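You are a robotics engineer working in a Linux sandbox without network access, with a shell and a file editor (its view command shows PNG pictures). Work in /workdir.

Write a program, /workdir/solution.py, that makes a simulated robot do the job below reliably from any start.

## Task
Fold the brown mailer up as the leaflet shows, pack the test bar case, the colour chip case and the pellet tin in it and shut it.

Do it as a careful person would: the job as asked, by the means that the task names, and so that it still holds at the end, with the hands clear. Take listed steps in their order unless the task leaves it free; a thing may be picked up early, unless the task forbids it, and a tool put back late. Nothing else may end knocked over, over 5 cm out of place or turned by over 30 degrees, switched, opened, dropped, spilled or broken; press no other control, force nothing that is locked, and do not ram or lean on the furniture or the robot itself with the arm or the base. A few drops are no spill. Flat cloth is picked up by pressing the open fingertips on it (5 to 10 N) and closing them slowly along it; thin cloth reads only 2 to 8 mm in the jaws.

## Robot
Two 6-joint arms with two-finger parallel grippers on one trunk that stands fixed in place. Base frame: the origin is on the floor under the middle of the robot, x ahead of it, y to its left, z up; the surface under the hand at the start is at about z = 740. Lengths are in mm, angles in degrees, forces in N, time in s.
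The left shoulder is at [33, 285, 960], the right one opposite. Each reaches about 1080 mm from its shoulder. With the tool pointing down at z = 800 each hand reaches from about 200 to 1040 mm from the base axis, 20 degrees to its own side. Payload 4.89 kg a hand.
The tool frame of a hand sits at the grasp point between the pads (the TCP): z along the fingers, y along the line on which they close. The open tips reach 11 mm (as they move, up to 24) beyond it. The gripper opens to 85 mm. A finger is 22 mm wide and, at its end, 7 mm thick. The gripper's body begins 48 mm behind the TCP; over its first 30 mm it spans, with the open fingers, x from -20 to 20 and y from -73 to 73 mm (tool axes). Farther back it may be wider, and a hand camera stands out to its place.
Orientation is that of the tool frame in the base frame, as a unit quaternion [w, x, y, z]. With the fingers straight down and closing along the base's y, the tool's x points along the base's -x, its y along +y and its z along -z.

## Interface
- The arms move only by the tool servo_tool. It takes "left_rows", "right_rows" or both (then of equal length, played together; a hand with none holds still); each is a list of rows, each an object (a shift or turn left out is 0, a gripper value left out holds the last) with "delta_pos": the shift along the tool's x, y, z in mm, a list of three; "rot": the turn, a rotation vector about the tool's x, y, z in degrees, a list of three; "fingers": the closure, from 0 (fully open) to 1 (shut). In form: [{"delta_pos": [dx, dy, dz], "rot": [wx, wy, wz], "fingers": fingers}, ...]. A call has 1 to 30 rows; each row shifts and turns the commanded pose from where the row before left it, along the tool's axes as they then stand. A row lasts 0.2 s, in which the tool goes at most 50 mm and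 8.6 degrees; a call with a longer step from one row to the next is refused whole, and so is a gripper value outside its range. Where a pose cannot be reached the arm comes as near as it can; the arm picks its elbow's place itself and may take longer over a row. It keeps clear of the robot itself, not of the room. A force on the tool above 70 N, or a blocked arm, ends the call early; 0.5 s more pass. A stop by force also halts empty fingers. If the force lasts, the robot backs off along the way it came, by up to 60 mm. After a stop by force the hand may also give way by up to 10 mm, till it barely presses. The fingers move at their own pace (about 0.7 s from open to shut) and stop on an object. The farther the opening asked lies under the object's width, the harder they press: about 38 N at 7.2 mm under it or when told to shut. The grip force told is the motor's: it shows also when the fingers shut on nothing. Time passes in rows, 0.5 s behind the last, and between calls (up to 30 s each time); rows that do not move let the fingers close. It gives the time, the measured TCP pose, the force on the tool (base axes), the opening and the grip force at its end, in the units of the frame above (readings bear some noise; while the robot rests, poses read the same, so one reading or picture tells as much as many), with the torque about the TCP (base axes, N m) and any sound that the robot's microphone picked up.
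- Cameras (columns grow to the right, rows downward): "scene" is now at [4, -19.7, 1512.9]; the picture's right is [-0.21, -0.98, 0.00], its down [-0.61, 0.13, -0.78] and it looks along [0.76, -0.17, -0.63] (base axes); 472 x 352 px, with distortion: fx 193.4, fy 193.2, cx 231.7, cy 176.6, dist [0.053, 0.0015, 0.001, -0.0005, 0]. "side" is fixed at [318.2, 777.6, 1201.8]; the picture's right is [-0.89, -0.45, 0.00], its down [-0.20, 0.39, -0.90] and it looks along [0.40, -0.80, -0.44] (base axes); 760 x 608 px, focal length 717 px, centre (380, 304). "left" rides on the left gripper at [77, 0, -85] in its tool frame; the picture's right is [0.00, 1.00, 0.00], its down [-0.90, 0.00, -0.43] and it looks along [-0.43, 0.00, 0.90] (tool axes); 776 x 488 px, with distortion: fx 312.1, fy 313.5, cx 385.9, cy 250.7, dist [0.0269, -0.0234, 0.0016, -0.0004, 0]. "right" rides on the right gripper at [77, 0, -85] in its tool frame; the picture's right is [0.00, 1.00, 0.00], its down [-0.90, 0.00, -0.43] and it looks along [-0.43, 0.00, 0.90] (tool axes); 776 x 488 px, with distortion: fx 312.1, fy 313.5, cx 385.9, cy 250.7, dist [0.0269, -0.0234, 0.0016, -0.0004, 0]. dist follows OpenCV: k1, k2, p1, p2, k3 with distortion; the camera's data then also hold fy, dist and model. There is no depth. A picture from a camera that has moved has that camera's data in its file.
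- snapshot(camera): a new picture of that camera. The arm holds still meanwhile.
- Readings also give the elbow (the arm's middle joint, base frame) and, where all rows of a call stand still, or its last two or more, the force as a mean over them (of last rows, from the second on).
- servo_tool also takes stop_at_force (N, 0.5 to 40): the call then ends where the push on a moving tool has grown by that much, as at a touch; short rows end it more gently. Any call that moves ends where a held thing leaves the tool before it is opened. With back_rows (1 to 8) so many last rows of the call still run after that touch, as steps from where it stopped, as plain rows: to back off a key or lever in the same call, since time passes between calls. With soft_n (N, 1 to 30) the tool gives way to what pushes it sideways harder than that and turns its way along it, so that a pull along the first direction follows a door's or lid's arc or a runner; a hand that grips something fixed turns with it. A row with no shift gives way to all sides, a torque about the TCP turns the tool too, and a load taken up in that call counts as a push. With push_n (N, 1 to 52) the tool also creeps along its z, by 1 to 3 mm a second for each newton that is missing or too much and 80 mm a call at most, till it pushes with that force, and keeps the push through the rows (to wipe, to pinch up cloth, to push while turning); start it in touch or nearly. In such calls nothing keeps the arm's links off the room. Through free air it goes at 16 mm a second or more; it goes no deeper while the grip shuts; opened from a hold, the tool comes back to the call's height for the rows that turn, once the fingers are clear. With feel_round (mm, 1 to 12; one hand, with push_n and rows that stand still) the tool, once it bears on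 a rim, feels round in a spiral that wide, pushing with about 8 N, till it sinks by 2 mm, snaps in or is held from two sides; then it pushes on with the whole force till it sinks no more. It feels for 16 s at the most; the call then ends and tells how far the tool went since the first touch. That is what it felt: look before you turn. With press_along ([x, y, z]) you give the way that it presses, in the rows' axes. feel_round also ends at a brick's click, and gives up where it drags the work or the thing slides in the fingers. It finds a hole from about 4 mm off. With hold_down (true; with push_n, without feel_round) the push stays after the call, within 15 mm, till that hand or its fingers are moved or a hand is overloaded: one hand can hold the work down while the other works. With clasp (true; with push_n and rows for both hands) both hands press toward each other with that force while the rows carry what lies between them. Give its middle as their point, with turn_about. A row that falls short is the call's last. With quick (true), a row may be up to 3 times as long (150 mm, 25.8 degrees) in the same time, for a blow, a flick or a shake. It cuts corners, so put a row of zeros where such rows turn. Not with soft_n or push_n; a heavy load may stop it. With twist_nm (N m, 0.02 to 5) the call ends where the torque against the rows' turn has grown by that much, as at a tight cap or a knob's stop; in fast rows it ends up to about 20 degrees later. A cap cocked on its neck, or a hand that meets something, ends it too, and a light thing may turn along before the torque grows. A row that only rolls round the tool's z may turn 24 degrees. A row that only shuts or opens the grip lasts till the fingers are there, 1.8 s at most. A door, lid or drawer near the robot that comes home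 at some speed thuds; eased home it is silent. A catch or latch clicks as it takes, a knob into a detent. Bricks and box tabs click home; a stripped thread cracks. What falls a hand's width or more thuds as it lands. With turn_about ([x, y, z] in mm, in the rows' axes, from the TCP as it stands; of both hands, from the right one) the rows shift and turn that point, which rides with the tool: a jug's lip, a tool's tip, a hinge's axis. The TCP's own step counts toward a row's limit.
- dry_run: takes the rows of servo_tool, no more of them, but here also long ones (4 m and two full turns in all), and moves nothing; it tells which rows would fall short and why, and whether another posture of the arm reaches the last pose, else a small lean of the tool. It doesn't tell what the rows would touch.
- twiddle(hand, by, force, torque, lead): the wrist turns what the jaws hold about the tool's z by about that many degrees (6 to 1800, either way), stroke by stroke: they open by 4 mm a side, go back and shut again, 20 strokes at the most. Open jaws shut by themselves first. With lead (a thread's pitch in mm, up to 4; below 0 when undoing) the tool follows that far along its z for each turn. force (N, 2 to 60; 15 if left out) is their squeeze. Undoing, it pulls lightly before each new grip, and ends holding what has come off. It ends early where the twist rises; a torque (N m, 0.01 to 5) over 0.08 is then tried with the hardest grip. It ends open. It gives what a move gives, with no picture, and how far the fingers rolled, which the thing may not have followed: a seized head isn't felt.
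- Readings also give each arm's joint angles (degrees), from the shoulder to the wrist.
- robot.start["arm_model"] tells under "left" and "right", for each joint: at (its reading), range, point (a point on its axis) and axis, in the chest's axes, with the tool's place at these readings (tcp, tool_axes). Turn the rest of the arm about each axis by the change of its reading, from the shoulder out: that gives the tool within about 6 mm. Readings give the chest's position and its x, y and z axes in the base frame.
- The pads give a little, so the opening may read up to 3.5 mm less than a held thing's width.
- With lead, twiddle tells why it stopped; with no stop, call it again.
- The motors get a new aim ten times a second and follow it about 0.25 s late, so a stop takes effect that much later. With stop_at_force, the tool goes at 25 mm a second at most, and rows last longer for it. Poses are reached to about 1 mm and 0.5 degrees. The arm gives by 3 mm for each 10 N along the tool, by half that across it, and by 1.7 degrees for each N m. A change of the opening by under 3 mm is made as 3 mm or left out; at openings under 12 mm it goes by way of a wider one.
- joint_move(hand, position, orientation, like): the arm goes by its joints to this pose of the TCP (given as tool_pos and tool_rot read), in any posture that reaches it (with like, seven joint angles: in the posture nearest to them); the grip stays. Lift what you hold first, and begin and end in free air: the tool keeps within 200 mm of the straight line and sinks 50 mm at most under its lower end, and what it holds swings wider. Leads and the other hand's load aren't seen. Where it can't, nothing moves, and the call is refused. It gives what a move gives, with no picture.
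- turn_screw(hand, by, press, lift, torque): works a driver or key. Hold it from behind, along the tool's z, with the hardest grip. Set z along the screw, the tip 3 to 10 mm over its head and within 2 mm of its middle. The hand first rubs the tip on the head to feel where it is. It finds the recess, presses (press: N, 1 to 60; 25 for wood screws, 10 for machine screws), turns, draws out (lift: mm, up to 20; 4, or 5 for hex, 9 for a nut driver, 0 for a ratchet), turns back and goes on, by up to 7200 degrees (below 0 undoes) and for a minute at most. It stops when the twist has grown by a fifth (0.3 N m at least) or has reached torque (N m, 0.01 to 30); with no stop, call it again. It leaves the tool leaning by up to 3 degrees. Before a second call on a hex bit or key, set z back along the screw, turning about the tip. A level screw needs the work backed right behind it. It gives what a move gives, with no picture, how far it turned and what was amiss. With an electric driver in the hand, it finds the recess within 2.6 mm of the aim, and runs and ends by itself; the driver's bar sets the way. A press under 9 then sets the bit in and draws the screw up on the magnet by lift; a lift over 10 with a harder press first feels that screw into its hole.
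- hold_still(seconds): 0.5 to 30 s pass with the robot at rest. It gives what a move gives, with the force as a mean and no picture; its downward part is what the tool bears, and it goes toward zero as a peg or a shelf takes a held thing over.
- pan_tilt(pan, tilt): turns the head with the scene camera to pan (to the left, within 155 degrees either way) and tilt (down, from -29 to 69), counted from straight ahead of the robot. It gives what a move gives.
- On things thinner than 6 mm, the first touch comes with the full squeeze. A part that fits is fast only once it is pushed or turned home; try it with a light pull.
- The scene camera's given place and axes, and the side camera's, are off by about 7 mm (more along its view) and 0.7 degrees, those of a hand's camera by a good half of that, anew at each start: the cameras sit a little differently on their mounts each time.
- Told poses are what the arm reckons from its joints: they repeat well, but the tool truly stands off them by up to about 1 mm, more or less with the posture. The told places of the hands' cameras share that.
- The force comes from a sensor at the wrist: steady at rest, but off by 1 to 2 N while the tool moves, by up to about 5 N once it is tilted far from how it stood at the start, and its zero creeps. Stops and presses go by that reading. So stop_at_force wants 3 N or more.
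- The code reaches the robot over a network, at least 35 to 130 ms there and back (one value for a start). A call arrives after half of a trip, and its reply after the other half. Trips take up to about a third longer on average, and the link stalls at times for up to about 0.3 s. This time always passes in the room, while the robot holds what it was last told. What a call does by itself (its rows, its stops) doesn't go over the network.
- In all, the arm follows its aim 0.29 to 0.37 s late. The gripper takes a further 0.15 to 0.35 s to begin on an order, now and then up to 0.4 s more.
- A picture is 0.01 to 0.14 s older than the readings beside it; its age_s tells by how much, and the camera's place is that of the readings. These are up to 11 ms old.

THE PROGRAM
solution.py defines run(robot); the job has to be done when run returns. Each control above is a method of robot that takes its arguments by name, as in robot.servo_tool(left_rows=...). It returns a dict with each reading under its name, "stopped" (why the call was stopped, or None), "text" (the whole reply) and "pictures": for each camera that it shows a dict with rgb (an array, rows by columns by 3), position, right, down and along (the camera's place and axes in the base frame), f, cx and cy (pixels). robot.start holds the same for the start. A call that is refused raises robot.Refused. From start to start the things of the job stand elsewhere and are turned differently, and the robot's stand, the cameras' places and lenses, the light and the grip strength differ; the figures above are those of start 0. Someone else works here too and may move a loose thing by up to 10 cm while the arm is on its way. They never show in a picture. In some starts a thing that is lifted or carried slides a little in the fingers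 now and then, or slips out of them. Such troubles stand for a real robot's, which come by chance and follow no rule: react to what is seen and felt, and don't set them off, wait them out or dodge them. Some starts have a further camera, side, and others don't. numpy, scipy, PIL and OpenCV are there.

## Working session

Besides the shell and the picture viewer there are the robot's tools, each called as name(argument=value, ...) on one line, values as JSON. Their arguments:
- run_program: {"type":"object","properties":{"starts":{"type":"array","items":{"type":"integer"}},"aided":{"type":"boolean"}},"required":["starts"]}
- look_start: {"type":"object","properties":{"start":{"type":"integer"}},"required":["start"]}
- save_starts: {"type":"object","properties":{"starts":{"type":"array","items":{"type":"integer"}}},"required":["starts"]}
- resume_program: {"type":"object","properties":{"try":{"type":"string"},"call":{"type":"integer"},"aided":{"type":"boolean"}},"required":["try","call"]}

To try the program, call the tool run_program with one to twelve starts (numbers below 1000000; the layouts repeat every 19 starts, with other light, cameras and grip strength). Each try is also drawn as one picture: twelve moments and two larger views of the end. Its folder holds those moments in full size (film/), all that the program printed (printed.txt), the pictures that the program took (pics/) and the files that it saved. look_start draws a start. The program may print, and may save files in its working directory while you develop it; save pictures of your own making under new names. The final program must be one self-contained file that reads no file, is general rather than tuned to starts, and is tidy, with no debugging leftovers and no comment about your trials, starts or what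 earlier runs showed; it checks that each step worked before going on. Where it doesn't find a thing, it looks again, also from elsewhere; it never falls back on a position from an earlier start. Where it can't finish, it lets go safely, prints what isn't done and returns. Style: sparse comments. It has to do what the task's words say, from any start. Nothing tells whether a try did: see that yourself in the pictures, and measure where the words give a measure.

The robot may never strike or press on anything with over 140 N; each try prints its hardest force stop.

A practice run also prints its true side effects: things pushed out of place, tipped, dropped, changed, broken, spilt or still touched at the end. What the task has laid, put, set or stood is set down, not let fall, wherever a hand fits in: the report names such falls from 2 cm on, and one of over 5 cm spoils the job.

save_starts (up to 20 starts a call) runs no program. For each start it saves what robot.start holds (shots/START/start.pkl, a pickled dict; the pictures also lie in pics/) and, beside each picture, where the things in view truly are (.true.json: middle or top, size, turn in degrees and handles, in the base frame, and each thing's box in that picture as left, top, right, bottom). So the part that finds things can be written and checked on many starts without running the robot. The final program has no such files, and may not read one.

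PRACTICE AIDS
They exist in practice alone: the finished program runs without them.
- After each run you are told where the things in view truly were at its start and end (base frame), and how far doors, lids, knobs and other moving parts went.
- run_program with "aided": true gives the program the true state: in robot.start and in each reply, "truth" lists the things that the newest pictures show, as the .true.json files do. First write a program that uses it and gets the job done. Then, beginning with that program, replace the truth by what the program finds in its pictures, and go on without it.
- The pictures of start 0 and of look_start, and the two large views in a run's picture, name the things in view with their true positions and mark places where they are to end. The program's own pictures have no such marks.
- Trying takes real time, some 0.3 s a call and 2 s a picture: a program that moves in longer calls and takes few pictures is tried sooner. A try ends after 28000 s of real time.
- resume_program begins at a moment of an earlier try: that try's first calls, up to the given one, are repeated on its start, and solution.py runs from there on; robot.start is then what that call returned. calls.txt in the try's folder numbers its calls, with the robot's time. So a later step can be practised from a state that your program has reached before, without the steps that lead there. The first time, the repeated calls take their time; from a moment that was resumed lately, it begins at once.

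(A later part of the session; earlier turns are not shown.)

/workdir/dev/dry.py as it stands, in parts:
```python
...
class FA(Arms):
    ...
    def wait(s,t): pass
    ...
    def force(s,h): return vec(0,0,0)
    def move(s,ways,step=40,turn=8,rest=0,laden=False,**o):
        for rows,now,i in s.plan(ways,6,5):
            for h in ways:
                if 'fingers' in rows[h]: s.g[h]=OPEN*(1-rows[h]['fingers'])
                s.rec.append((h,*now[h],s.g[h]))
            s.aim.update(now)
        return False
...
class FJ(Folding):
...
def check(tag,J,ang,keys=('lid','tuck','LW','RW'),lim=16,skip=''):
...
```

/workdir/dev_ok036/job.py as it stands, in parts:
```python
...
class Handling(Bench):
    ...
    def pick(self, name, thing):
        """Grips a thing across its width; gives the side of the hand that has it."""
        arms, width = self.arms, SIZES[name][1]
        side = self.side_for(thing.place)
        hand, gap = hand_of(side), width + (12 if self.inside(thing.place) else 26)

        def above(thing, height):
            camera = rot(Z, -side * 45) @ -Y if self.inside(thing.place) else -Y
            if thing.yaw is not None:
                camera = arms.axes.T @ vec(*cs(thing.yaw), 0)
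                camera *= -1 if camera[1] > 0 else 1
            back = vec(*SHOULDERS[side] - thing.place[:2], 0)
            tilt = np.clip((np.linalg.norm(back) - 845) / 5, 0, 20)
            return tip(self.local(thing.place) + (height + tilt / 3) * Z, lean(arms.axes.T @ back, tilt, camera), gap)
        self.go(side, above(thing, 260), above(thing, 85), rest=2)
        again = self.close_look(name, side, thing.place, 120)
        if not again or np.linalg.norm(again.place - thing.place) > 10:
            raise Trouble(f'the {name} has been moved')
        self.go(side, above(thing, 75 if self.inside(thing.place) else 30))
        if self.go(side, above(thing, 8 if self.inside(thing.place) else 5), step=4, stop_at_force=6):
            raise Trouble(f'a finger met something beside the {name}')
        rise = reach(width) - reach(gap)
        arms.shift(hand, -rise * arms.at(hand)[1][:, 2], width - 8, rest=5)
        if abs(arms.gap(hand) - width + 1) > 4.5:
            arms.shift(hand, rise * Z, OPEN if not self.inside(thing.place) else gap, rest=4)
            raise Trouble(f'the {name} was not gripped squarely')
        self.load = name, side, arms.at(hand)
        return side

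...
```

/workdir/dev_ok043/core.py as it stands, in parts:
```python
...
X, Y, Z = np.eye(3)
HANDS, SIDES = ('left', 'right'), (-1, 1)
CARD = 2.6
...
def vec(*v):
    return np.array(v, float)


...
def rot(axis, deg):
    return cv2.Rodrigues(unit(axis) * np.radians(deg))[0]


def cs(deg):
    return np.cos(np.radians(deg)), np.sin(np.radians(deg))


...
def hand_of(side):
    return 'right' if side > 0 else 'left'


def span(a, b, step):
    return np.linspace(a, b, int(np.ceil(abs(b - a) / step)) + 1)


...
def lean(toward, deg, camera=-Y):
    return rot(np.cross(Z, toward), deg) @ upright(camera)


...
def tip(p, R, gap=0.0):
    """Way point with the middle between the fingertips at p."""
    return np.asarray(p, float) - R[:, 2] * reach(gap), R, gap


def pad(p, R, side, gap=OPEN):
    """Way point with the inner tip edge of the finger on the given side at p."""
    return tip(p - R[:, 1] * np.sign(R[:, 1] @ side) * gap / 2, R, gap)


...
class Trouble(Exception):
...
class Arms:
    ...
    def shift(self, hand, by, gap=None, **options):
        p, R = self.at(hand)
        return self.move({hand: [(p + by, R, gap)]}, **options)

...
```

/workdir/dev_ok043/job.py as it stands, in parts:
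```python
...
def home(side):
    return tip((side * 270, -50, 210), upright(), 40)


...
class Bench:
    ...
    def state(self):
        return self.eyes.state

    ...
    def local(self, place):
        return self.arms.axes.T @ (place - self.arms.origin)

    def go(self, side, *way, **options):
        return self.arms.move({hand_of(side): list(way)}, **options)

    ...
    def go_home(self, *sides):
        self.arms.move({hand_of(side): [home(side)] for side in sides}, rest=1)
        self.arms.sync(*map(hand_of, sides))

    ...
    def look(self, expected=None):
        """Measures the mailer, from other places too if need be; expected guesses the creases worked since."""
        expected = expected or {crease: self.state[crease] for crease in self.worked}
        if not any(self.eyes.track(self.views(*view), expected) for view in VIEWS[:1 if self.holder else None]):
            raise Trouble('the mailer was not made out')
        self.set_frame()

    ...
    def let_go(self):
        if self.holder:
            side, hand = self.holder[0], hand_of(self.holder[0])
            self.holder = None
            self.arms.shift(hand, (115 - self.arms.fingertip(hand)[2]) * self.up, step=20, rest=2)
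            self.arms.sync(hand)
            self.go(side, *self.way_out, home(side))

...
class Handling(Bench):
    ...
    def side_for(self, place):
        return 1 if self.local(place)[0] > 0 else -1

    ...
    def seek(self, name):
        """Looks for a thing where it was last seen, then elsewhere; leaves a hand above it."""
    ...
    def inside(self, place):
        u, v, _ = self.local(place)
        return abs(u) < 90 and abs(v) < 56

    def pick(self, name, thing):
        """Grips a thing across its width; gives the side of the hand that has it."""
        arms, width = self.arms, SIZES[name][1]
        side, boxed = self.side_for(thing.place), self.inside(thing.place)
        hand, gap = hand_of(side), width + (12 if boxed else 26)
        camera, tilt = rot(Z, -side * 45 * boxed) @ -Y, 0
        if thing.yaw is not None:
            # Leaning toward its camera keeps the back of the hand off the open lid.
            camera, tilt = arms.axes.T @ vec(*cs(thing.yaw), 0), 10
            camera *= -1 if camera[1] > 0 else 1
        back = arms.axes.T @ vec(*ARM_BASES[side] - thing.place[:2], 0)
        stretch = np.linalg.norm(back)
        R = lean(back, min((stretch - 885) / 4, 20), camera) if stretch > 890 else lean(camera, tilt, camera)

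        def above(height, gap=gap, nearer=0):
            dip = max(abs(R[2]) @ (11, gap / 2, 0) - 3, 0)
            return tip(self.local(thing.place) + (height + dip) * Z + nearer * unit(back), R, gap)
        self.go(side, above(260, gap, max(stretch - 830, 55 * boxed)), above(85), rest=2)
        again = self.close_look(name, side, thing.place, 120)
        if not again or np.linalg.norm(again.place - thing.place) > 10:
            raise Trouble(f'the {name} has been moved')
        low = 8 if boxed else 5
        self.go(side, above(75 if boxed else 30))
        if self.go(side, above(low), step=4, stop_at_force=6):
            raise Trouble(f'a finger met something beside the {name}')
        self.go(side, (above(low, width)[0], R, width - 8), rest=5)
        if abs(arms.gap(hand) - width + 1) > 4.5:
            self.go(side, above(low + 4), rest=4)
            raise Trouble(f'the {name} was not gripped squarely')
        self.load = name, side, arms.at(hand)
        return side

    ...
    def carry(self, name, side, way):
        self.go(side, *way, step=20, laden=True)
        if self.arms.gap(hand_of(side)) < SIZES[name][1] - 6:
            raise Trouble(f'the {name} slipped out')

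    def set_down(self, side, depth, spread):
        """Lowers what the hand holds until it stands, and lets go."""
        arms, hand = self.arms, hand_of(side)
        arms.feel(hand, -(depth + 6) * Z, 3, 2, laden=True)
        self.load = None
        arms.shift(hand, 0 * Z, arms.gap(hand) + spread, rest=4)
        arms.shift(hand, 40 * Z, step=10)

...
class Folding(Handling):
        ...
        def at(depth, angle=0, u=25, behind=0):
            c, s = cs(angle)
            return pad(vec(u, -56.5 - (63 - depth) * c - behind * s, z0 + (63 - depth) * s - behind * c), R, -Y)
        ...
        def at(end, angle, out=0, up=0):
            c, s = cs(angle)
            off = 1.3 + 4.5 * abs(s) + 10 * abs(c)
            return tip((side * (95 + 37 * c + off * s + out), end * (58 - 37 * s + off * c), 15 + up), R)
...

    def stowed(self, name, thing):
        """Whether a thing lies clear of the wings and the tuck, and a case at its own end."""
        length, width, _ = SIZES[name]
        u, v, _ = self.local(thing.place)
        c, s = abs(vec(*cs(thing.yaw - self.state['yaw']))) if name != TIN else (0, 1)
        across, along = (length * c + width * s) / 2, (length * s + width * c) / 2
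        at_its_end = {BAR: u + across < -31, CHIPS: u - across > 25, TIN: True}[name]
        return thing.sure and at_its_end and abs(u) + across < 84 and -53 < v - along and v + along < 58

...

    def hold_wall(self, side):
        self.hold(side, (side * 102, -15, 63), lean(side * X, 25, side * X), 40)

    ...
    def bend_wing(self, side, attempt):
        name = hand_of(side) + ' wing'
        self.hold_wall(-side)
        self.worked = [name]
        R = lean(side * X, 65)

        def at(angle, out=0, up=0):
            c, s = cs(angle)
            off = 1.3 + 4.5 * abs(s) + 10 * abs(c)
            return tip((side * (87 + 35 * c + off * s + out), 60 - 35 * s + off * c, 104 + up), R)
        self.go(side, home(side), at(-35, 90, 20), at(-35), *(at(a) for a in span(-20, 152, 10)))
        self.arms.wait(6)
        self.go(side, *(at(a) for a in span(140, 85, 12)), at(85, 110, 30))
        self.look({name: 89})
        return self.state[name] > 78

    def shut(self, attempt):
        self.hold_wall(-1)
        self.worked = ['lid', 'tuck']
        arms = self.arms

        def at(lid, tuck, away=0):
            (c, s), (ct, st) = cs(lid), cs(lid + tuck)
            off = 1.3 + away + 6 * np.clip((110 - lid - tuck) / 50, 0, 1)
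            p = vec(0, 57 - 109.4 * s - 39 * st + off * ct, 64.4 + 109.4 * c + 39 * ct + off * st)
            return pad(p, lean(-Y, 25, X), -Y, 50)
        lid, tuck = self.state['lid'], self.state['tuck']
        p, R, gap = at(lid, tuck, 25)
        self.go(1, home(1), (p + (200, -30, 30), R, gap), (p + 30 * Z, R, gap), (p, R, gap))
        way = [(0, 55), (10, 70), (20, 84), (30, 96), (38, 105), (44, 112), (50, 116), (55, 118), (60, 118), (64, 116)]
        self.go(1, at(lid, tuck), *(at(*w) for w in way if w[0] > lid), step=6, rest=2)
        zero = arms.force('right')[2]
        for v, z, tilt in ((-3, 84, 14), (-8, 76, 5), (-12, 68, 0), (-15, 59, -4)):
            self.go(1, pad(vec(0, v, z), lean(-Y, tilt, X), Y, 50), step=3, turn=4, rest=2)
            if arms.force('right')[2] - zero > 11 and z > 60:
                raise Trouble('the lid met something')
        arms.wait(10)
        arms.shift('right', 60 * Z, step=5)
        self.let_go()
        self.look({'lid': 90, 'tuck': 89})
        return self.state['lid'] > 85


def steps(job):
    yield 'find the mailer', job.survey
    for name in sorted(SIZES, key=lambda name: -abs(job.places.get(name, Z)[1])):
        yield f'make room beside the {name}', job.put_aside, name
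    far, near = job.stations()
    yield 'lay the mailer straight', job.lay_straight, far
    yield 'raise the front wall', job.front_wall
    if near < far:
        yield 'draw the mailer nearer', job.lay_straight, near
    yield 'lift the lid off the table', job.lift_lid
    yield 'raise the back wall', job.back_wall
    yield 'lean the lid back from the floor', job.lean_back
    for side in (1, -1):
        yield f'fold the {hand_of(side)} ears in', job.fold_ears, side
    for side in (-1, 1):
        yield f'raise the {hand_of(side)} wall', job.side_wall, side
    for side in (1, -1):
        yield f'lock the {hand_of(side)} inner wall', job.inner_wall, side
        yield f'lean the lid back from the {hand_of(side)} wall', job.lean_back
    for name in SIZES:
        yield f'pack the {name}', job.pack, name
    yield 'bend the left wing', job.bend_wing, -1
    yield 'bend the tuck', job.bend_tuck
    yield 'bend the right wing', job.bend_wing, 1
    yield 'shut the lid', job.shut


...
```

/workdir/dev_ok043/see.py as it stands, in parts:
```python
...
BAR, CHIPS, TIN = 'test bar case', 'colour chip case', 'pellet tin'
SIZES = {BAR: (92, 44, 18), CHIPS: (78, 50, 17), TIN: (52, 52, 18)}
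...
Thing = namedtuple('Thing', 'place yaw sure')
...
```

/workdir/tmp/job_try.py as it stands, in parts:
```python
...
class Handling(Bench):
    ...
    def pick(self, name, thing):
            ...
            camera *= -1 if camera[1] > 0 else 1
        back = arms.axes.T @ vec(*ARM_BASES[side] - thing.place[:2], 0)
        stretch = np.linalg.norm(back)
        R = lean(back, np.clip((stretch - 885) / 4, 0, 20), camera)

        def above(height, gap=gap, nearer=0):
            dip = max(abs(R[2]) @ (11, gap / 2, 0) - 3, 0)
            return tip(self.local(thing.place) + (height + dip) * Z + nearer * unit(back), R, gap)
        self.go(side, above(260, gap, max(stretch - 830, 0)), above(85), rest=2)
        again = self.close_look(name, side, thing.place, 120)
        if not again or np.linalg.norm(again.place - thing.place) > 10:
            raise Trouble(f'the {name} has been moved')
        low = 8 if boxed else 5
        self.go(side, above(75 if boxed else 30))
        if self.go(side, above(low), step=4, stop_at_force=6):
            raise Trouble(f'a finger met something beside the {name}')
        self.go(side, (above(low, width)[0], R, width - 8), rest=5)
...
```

```bash
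cd /workdir; for s in 24 33 31 25 28; do echo "== $s"; awk '/STEP bend the left wing/,/END/' runs/044_start$s/log.txt | grep "look\|STEP shut" | cut -c1-140 | sed -n '2p;4p;5,7p'; awk '/STEP shut the lid/,/END/' runs/044_start$s/log.txt | grep "^   c" | sed -n 1,16p | grep "r:" | sed 's/ servo//; s/  */ /g' | cut -c1-110 | head -10; done
```

```text
== 24
  look #358 q=0.81 at=[634.3  -0.8 -90.3] err=[ 0.3 -3.8  0.7] LWg=89/93 RBE=86/90
  look #374 q=0.73 at=[636.    2.9 -90.2] err=[ 0.  -0.1  0.8] lid=1/0 tuck=59/49 LI=90/86
  look #380 q=0.75 at=[636.1   2.5 -90.2] err=[0.1 0.5 0.8] LI=90/86 RWg=89/90
STEP shut the lid call 380 t=948
  look #395 q=0.71 at=[637.8  -0.3 -90.1] err=[ 1.8 -1.3 -0.1] lid=118/78 tuck=49 LI=90/86 RBE=83/90
 c 381 t=954 r:[ -0.3 59.1 253.6] F=[-0.2 -0.2 -0.3] o=50.0 tuck=48 lid=-1
 c 382 t=961 r:[ -0.5 -24.8 128.7] F=[ 0.7 -3. 4.6] o=52.9 tuck=119 lid=41
 c 383 t=964 r:[ -1. -29.3 105.4] F=[ 0.7 -2.6 5.3] o=52.2 tuck=115 lid=57
 c 384 t=966 r:[ -0.6 -31.6 100.6] F=[0.4 0. 2.4] o=50.3 touch tuck=104 lid=68
 c 385 t=967 r:[ -0.6 -32.2 99.8] F=[0.1 1.9 3.3] o=50.3 tuck=104 lid=69
 c 386 t=969 r:[ -0.5 -34.9 96.1] F=[0.3 2.9 3. ] o=50.3 lid=78 tuck=100
 c 387 t=970 r:[ -0.4 -34.7 96.7] F=[ 2.4 4.7 16.5] o=52.2 lid=78 tuck=99
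 c 388 t=973 r:[ -0. -37.2 159.1] F=[-0.2 0.7 -0.1] o=50.0 lid=78 tuck=100
 c 389 t=975 r:[ 0.3 -36. 271.3] F=[ 0. -0.1 -0.5] o=50.0 lid=78 tuck=100
 c 390 t=978 r:[269.6 -47.6 233.2] F=[0.5 0.4 0. ] o=40.0 lid=78 tuck=100
== 33
  look #398 q=0.81 at=[634.2   0.3 -90.5] err=[-0.8 -2.7 -0.5] LWg=89/92
  look #413 q=0.71 at=[637.2   3.4 -90.4] err=[ 1.2  0.4 -0.4] lid=0/-0 tuck=54/47 LBE=82/90
  look #419 q=0.84 at=[637.7   3.1 -90.3] err=[ 0.7  0.1 -0.3] LBE=82/90 RWg=89/89
STEP shut the lid call 419 t=1039
  look #433 q=0.70 at=[636.9   0.9 -90.2] err=[ 0.9 -1.1 -0.2] lid=116/78 tuck=48 LBE=85/90
 c 420 t=1045 r:[ 0.2 61.9 253.6] F=[ 2.1 -1.3 -1.6] o=50.4 tuck=47 lid=-1
 c 421 t=1052 r:[ -0.4 -24.7 134.1] F=[ 3. -3.8 2.9] o=52.4 tuck=117 lid=39
 c 422 t=1056 r:[ -0.7 -30.3 103.2] F=[ 1.8 -3.2 1.3] o=51.1 tuck=115 lid=60
 c 423 t=1058 r:[ -0.8 -32.5 99.8] F=[1.1 0.8 2.2] o=50.9 tuck=104 lid=69
 c 424 t=1060 r:[ -0.3 -34.8 96.4] F=[1. 2.7 3.3] o=48.8 lid=78 tuck=100
 c 425 t=1062 r:[ -0.6 -34.7 97.2] F=[ 2.4 6.6 15.5] o=50.4 lid=78 tuck=99
 c 426 t=1064 r:[ -0.1 -37.3 158.5] F=[ 0.8 -0.1 -0.8] o=51.1 lid=78 tuck=100
 c 427 t=1066 r:[ 0.3 -37.2 272.2] F=[ 0.5 -0.6 -0.4] o=51.1 lid=78 tuck=100
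 c 428 t=1069 r:[270. -50.2 232.9] F=[ 0.3 -0.1 -1.1] o=40.0 lid=78 tuck=100
 c 431 t=1078 l:[-176.8 51.9 287.1] F=[-0.7 0.8 1.2] o=85.2 r:[176.4 51.3 287.5] F=[ 0. -0.4 0.4] o=85.2 lid=7
== 31
  look #361 q=0.73 at=[633.3  -0.  -90.3] err=[ 1.3 -3.  -0.3] LWg=89/92 RBE=85/90
  look #377 q=0.71 at=[635.5   3.2 -90.2] err=[ 1.5  0.2 -0.2] front=84/90 lid=2/-1 tuck=51/50 LI=90/86
  look #383 q=0.75 at=[636.9   3.6 -90. ] err=[1.9 0.6 0. ] front=83/90 LI=90/86 RWg=90/90
STEP shut the lid call 383 t=918
  look #397 q=0.71 at=[634.5   0.8 -89.8] err=[ 0.5 -1.2  0.2] lid=93/78 tuck=89 LI=90/86 LWg=89/97 RBE=85/90
 c 384 t=925 r:[ -0.5 57.4 253.9] F=[-0.1 -0.6 0. ] o=50.5 tuck=50 lid=-1
 c 385 t=932 r:[ -0.1 -25.9 128.7] F=[ 0.3 -2. 3.2] o=50.5 tuck=119 lid=41
 c 386 t=934 r:[ -0.7 -30.7 105.9] F=[ 1.1 -2.9 5.5] o=50.5 tuck=117 lid=58
 c 387 t=936 r:[ -0.5 -33.3 101.1] F=[-2.1 -1. 4.1] o=50.5 tuck=105 lid=68
 c 388 t=938 r:[ 0.1 -35.2 97.2] F=[-0.1 2.2 2.3] o=49.3 lid=77 tuck=100
 c 389 t=939 r:[ 0.1 -35. 97.4] F=[ 1.3 3.9 15.2] o=50.5 lid=78 tuck=99
 c 390 t=942 r:[ -0.1 -33.2 96.8] F=[ 2.2 9.4 27.1] o=53.6 lid=78 tuck=99
 c 391 hold_ t=952 l:[-109.7 -14.9 85.5] F=[-3.1 -0.7 38.8] o=0.0 r:[ -0.2 -33.2 96.4] F=[ 1.6 10.1 26.7] o=53
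 c 392 t=955 r:[ 0.2 -39. 142.7] F=[-0.1 0.1 0. ] o=49.9 lid=78 tuck=100
 c 395 t=966 l:[-176.6 52.1 287.9] F=[-0.6 0.6 -0.3] o=85.2 r:[177.1 51.5 288.2] F=[-0.2 -0.2 -0.1] o=85.2 lid
== 25
  look #364 q=0.77 at=[635.9   0.8 -91.1] err=[-0.1 -1.2 -0.1] LWg=89/89 RBE=83/90
  look #380 q=0.78 at=[639.4   1.1 -90. ] err=[ 0.4  0.1 -0. ] lid=2/1 tuck=51/50 LBE=82/90
  look #386 q=0.84 at=[640.    0.8 -90. ] err=[ 0.  -0.2  0. ] LBE=82/90 RWg=90/90
STEP shut the lid call 386 t=959
  look #400 q=0.87 at=[639.7  -0.6 -89.9] err=[ 0.7 -0.6  0.1] lid=92 tuck=89 LBE=83/90 RBE=84/90
 c 387 t=966 r:[ -0.5 55.1 253.7] F=[-0.2 0.9 0.1] o=49.7 tuck=50 lid=-1
 c 388 t=973 r:[ -0.2 -25.1 128.2] F=[-0.1 -1.1 3.7] o=50.4 tuck=117 lid=42
 c 389 t=975 r:[ 0. -29.8 105.2] F=[ 0.4 -1.7 5. ] o=51.1 tuck=115 lid=58
 c 390 t=977 r:[ 0. -32.4 99.7] F=[0. 1. 3.9] o=49.9 tuck=104 lid=69
 c 391 t=979 r:[ 0.4 -34.8 96.1] F=[-0.4 2. 3.2] o=49.9 lid=78 tuck=100
 c 392 t=980 r:[ 0.5 -36.7 90.4] F=[-0.7 2. 3.7] o=49.9 lid=85 tuck=94
 c 393 t=982 r:[ 0.7 -37.6 85.4] F=[0.1 2.5 7.9] o=50.4 lid=91 tuck=88
 c 394 hold_ t=993 l:[-112.8 -14.2 83.4] F=[-3.1 -0.5 37.6] o=0.0 r:[ 0.8 -37.8 85.4] F=[0.4 1.8 8. ] o=50.4 l
 c 395 t=996 r:[ 0.6 -38.2 142. ] F=[-0.2 -0.4 -0.3] o=49.7 lid=91 tuck=88
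 c 398 t=1007 l:[-176.9 51.8 288.2] F=[-0.7 0.3 0.3] o=85.2 r:[177.2 52.6 287.8] F=[ 1.1 -1.1 -0.6] o=85.2 
== 28
  look #351 q=0.80 at=[572.5   1.3 -91.7] err=[ 1.5 -1.7  0.3] LWg=89/92
  look #366 q=0.70 at=[573.    2.  -91.4] err=[ 1.  -1.   0.6] lid=1/0 tuck=64/49 LBE=82/90
  look #372 q=0.74 at=[573.7   1.5 -91.5] err=[ 0.7 -0.5  0.5] tuck=63/48 LBE=82/90 RWg=89/91
STEP shut the lid call 372 t=897
  look #386 q=0.87 at=[573.2  -1.  -91.1] err=[ 1.2 -1.  -0.1] lid=92 tuck=89 LBE=83/90 RBE=85/90
 c 373 t=904 r:[ 0.3 45.2 249.3] F=[ 0.8 -0.5 0.4] o=49.5 tuck=48 lid=-1
 c 374 t=911 r:[ 0.5 -26.4 125.1] F=[-0.8 -1.9 4.5] o=50.7 tuck=114 lid=43
 c 375 t=913 r:[ 0.7 -31. 105.3] F=[-0. -2.8 5.2] o=51.3 tuck=114 lid=58
 c 376 t=914 r:[ 0.7 -32.9 100.3] F=[0.2 0.2 4.3] o=50.1 tuck=104 lid=69
 c 377 t=916 r:[ 0.9 -35.6 96.7] F=[-0.1 1.4 2.7] o=50.1 lid=78 tuck=100
 c 378 t=918 r:[ 0.8 -37.7 90.5] F=[0.5 1.8 3.3] o=50.1 lid=86 tuck=94
 c 379 t=919 r:[ 0.5 -38.6 85.5] F=[1.5 0.8 9. ] o=50.4 lid=91 tuck=88
 c 380 hold_ t=930 l:[-111.9 -12.7 84. ] F=[-3.8 -0.9 37.8] o=0.0 r:[ 0.6 -38.6 85.5] F=[1.7 1.3 8.9] o=50.4 l
 c 381 t=933 r:[ 1.4 -38.8 142.4] F=[ 1. 0. -0.4] o=49.5 lid=91 tuck=88
 c 384 t=944 l:[-176.5 52.5 288.7] F=[-0.8 -0.8 0. ] o=85.2 r:[176.7 51.8 288.1] F=[ 1.3 -0.6 1.1] o=85.2 
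```

```bash
cd /workdir && awk '/STEP pack the colour/,/END/' runs/044_start20/log.txt | sed 's/ servo//; s/  */ /g; s/array//g; s/np\.//g' | cut -c1-120 | sed -n '14,25p;36,41p'; for s in 20 24 25 26 27 28 31 32 33 34 35 36; do echo -n "$s: "; grep "^  see" runs/044_start$s/log.txt | grep "75[12].0" | sed 's/array//g; s/np\.//g; s/  */ /g; s/[]()[]//g; s/True_\?,\?//; s/see [0-9]* //; s/, 75.*//' | tr '\n' '|' | cut -c1-150; echo -n "    "; awk '/STEP pack the test/,/STEP bend the tuck/' runs/044_start$s/log.txt | grep -o "err=\[[^]]*\]" | awk '{gsub(/err=\[ */,""); printf "%s ", $2}';  grep -oh "LWg=[0-9]*/[0-9]*" runs/044_start$s/log.txt | head -1 | tr '\n' ' '; grep -oh "RWg=[0-9]*/[0-9]*" runs/044_start$s/log.txt | head -1; done
```

```text
 c 347 t=816 l:[19.8 -2. 36.8] F=[ 0.3 0.6 -0.2] o=50.2 
 c 348 t=818 l:[20.2 -1.7 28.7] F=[ 0.6 -0.2 0.4] o=50.2 touch
 c 349 t=820 l:[20.2 -1.7 28.7] F=[0.7 0.2 0.2] o=58.1 
 c 350 t=821 l:[19.9 -1.5 68.7] F=[ 0.5 0.2 -0.2] o=58.1 
 c 351 t=823 l:[-25.4 -0.4 65.4] F=[0.1 0.3 0.5] o=0.0 
 c 352 t=826 l:[15.7 -0.5 31.1] F=[0.1 0.4 0. ] o=0.0 
 c 353 t=827 l:[ 1.1 -1.1 33.2] F=[0.5 0.7 0.1] o=0.0 
 c 354 t=829 l:[ 0.7 -49.5 279.1] F=[ 0.6 0.3 -0.4] o=0.0 
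 c 355 t=832 l:[-270.7 -48.3 232.6] F=[-0. 0.6 0.3] o=39.9 
 c 356 t=834 r:[ 20. 45.5 249.1] F=[ 0.5 -0.4 0.7] o=85.1 
 see 357 colo (([53. , 1.5]), True_) (([0.5, 0.5]), -0.6, 751.0, 0)
STEP pack the pellet tin call 357 t=834
 c 369 t=855 r:[200.1 -25.4 110.2] F=[-0.2 -0.3 -0.1] o=51.7 
 c 370 t=858 r:[ -2.5 -0.7 110.4] F=[ 0.4 -0.4 0. ] o=51.7 
 c 371 t=862 r:[-2.5 -0.2 40.9] F=[-0.8 -0.1 1.5] o=51.7 touch
pack the pellet tin: the pellet tin met something on its way down
 c 372 hold_ t=863 l:[-270.1 -49.9 232.7] F=[ 0.3 0.4 -0.1] o=40.3 r:[-2.5 -0.2 40.9] F=[-0.6 0.1 1.3] o=51.7 
 c 373 t=869 r:[381.6 78.8 37.1] F=[0.2 0.3 0.7] o=51.7 
20:  test -58.7, 2.3,  1.5, 1.6, 1.0| colo 53. , 1.5,  0.5, 0.5, -0.6|
    1. 1.4 1. 0.2 0.6 0.7 0.2 24:  test -56.4, 0.7,  -0.3, -1.7, 0.0| colo 53.3, 2.5,   1.1, -0.1, 2.0| pell -4.8, 0.9,   1.2, -1.1, False|
    -2.1 -1.7 -1.9 -3.6 -3.8 LWg=89/93 RWg=89/90
25:  test -58.7, 2.1,  0.4, 0.1, -1.0| colo 53.7, 3.5,   1.2, -0.7, 2.0| pell -3.9, 0.9,  0.7, 0.2, False|
    -0.5 -0.9 -0.7 -1.5 -1.2 LWg=89/89 RWg=90/90
26:  test -58.7, 4.3,  -1. , 2.1, 0.0| colo 54.6, 4.8,   0.2, -1.3, 1.0| pell -1.2, -0.9,  -0.7, -0.4, False|
    0.4 0.4 0.4 0.6 0.1 LWg=89/88 RWg=89/87
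27:  test -57.3, 1. ,  0.3, 0.4, -1.0| colo 54.7, 1.4,  -0.8, -0.6, 1.0| pell -1.2, 1.8,  1.8, 0.6, False|
    0. 0.1 0.1 0.4 -0.5 -0.7 LWg=89/88 RWg=89/87
28:  test -56.4, 1.7,   0.1, -0.2, 1.0| colo 55.5, 6. ,   1.5, -1.1, 3.0| pell -2.1, -0.9,   0.5, -0.2, False|
    -0.5 -0.5 -0.3 -1.4 -1.7 LWg=89/92 RWg=89/91
31:  test -56.9, 4. ,  1.2, 0.1, 0.0| colo 52.8, 3.8,  1.8, 0.4, 1.0| pell -2.1, 0.9,   2.4, -1.9, False|
    -0.8 -0.7 -1. -2.3 -3. LWg=89/92 RWg=90/90
32:  test -58.3, 2. ,  0.5, 1.4, 0.2| colo 54.2, 2.2,  0.9, 0.2, 0.0| pell -6.6, 1. ,  1.4, 1.1, False|
    0.1 0.3 0.5 -0.9 -0.6 LWg=89/91 RWg=89/92
33:  test -55.6, 8. ,   0.8, -1.5, 0.0| colo 55.6, 0.3,   0.7, -2. , 1.0| pell -2.1, 0. ,   1.2, -2.1, False|
    -1. -1.4 -1.2 -2.4 -2.7 LWg=89/92 RWg=89/89
34:  test -57.4, 0.3,  -2.1, -0.2, -1.0| colo 53.8, 4.3,   0.2, -0.5, 1.0| pell -2.1, -0. ,  -1.4, -0.4, False|
    -1. -1.5 -0.8 -1.5 -2. -1.5 LWg=89/90 RWg=89/89
35:  test -58.7, 0.4,  -0.2, 1.4, -1.0| colo 54.7, 2.8,   1.4, -1.6, 1.0| pell -3. , -1.8,   0.1, -0.9, False|
    -1.3 -0.9 -0.9 -1.1 -1.9 LWg=90/91 RWg=89/89
36:  test -57.4, 1.7,  -0.6, 0.1, -1.0| colo 54.7, 4.3,  -1. , -0.5, 1.0| pell -3. , -0.9,  -1.1, 0.8, False|
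    0.8 1.1 0.8 0.3 -0.5 LWg=89/89 RWg=89/90
```

```bash
cd /workdir && python3 - <<'E'
s=open('dev/job.py').read()
def rep(a,b):
    global s
    assert s.count(a)==1,(a,s.count(a))
    s=s.replace(a,b)
# pick: no more picking inside the box
rep("""        side, boxed = self.side_for(thing.place), self.inside(thing.place)
        hand, gap = hand_of(side), width + (12 if boxed else 26)
        camera, tilt = rot(Z, -side * 45 * boxed) @ -Y, 0
""","""        side = self.side_for(thing.place)
        hand, gap, camera, tilt = hand_of(side), width + 26, -Y, 0
""")
rep("max(stretch - 830, 55 * boxed)), above(85)","max(stretch - 830, 0)), above(85)")
rep("""        low = 8 if boxed else 5
        self.go(side, above(75 if boxed else 30))
        if self.go(side, above(low), step=4, stop_at_force=6):
""","""        self.go(side, above(30))
        if self.go(side, above(5), step=4, stop_at_force=6):
""")
rep("(above(low, width)[0], R, width - 8)","(above(5, width)[0], R, width - 8)")
rep("above(low + 4), rest=4","above(9), rest=4")
a=s.index("    def stowed(self"); b=s.index("    def hold_wall(")
s=s[:a]+'''    def footprint(self, name):
        """Finds a thing; gives its middle and half its extent across and along the mailer."""
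        thing, (length, width, _) = self.seek(name), SIZES[name]
        c, s = abs(vec(*cs(thing.yaw - self.state['yaw']))) if name != TIN else (0, 1)
        return self.local(thing.place), vec(length * c + width * s, length * s + width * c) / 2

    def put_in(self, name, thing, spot):
        arms, side = self.arms, self.pick(name, thing)
        p, held = arms.at(hand_of(side))
        # Only on the diagonal do the fingers find room round the tin.
        turn = rot(Z, -side * 45 * (name == TIN) - np.degrees(np.arctan2(-held[1, 1], -held[0, 1])))
        R, goal = turn @ held, spot + turn @ (p - self.local(thing.place))
        beside = vec(side * 200, -25, p[2])
        self.carry(name, side, [(p + 24 * Z, held, None), (beside + 24 * Z, R, None), (beside + 85 * Z, R, None)])
        self.carry(name, side, [(goal + 82 * Z, R, None)])
        self.go(side, (goal + 9 * Z, R, None), step=5, stop_at_force=5, laden=True)
        if arms.at(hand_of(side))[0][2] > goal[2] + 11:
            raise Trouble(f'the {name} met something on its way down')
        self.set_down(side, 9, 7)
        self.places[name] = arms.origin + arms.axes @ (spot * (1, 1, 0))
        self.go(side, (goal + 72 * Z, R, None), (goal + (0, -50, 250), R, None))

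    def pack(self, name, attempt):
        """The cases go in near the middle and are pushed to the ends; the tin goes between them."""
        self.let_go()
        if not attempt:
            self.look()
        thing, width, end = self.seek(name), SIZES[name][1], ENDS.get(name, 0)
        if not self.inside(thing.place):
            self.put_in(name, thing, vec(end * 20, 3, CARD) if end else vec((-3, -6, 0)[attempt % 3], 0, CARD))
        if end:
            self.go_home(-end)
            R, start, stop = lean(-Y, 10), -width / 2, 85 + attempt - width - 12.5
            self.go(end, *(tip((end * start, v, z), R) for v, z in ((-50, 250), (3, 75), (3, 42))), rest=3)
            self.go(end, *(tip((end * u, 3, z), R) for u, z in ((start, 8), (stop, 8), (stop - 15, 10))), step=6)
            self.go(end, *(tip((end * (stop - 15), v, z), R) for v, z in ((3, 75), (-50, 250))))
        middle, half = self.footprint(name)
        return self.inside(self.places[name]) and (not end or end * middle[0] - half[0] > 80 - width)

    def close_up(self, attempt):
        """Draws both cases toward the tin, from under where the wings and the tuck come down."""
        self.let_go()
        found = {name: self.footprint(name) for name in ENDS}
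        if all((abs(middle[:2] - 3 * Y[:2]) + half < (80, 54)).all() for middle, half in found.values()):
            return True
        self.go_home(*SIDES)

        def ways(share, height):
            return {hand_of(end): [tip(found[name][0] + share * (vec(end * (75 - SIZES[name][1] / 2), 3, 0) - found[name][0])
                                       + (CARD + SIZES[name][2] + height) * Z, lean(end * X, 10, end * X))]
                    for name, end in ENDS.items()}
        self.arms.move(ways(0, 130))
        self.arms.move(ways(0, 10), step=20)
        self.arms.move(ways(0, -2.5), step=3, rest=2)
        self.arms.move(ways(1.2, -2.5), step=2, rest=2)
        self.arms.move(ways(1.2, 10), step=4)
        self.arms.move(ways(1.2, 130))
        self.go_home(*SIDES)
        found = {name: self.footprint(name) for name in ENDS}
        return all((abs(middle[:2] - 3 * Y[:2]) + half < (80, 54)).all() for middle, half in found.values())

'''+s[b:]
rep("VIEWS = ","ENDS = {BAR: -1, CHIPS: 1}\nVIEWS = ")
rep("""    yield 'bend the left wing'""","""    yield 'draw the cases together', job.close_up
    yield 'bend the left wing'""")
rep("span(-20, 152, 10)","span(-20, 150, 10)")
a=s.index("        lid, tuck = self.state['lid'], self.state['tuck']"); b=s.index("def steps(job)")
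s=s[:a]+'''        lid, tuck = self.state['lid'], self.state['tuck']
        self.go(1, home(1), rest=3)
        zero = arms.force('right')[2]
        if lid < 62:
            p, R, gap = at(lid, tuck, 25)
            self.go(1, (p + (200, -30, 30), R, gap), (p + 30 * Z, R, gap), (p, R, gap))
            way = [(0, 55), (10, 70), (20, 84), (30, 96), (38, 105), (44, 112), (50, 116), (55, 118), (60, 118), (64, 116)]
            self.go(1, at(lid, tuck), *(at(*w) for w in way if w[0] > lid), step=6, rest=2)
        else:
            self.go(1, *(pad(vec(0, -3, z), lean(-Y, 14, X), Y, 50) for z in (190, 130)))
        for v, z, tilt in ((-3, 84, 14), (-8, 76, 5), (-12, 68, 0), (-15, 59, -4)):
            self.go(1, pad(vec(0, v, z), lean(-Y, tilt, X), Y, 50), step=3, turn=4, rest=2)
            if arms.force('right')[2] - zero > 16:
                raise Trouble('the lid met something')
        arms.wait(10)
        arms.shift('right', 60 * Z, step=5)
        self.let_go()
        self.look({'lid': 90, 'tuck': 89})
        return self.state['lid'] > 85


'''+s[b:]
open('dev/job.py','w').write(s)
E
cat > tmp/d4.py <<'E'
exec(open('/workdir/dev/dry.py').read())
B={n+k:x for n in 'LR' for k,x in (('FE',90),('BE',90),('O',90),('T',92),('I',87))}
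A={'F':90,'B':89,'lid':0,**B}
J=FJ(back=89,lid=0); J.seek=lambda n:Thing(vec(-64 if n==BAR else 61,3,0),90,True)
J.close_up(0); check('close',J,A,None,14)
for name in (BAR,CHIPS):
    J=FJ(back=89,lid=0); J.seek=lambda n:Thing(vec(0,3,0),90,True); J.places[name]=vec(0,0,0); J.pack(name,0); check('push',J,A,None,14)
E
OMP_NUM_THREADS=1 python3 tmp/d4.py | cut -c1-500; ./B from='044_start20:pack the test bar'
```

```text
close hands 27 {'r.tuck:f': (-1.3, (61, 3, 137)), 'l.tuck:f': (-1.3, (-63, 3, 102)), 'l.lid:f': (-1.3, (-63, 3, 72)), 'r.lid:f': (-1.3, (60, 3, 71)), 'l.LW:f': (-1.3, (-63, 3, 78)), 'r.RW:f': (-1.3, (61, 3, 77)), 'l.LT:p': (8.9, (-63, 3, 30)), 'l.LI:p': (8.6, (-63, 3, 18)), 'l.lid:b': (13.4, (-59, 3, 18)), 'l.LW:b': (13.4, (-63, 3, 22)), 'r.lid:b': (13.4, (60, 3, 17)), 'r.RW:b': (13.3, (60, 3, 17)), 'l.LT:f': (-1.1, (-63, 3, 22)), 'l.LI:f': (-1.3, (-63, 3, 18)), 'r.RT:p': (11.8, (60, 3, 29)), 'r
push hands 120 {'l.base:p': (3.4, (22, 3, 7)), 'l.base:f': (10.9, (22, 3, 7)), 'l.table:f': (13.5, (22, 3, 7))}
push hands 116 {'r.base:p': (3.4, (-24, 3, 7)), 'r.base:f': (10.9, (-24, 3, 7)), 'r.table:f': (13.5, (-24, 3, 7))}
pack the test bar case call 308
```

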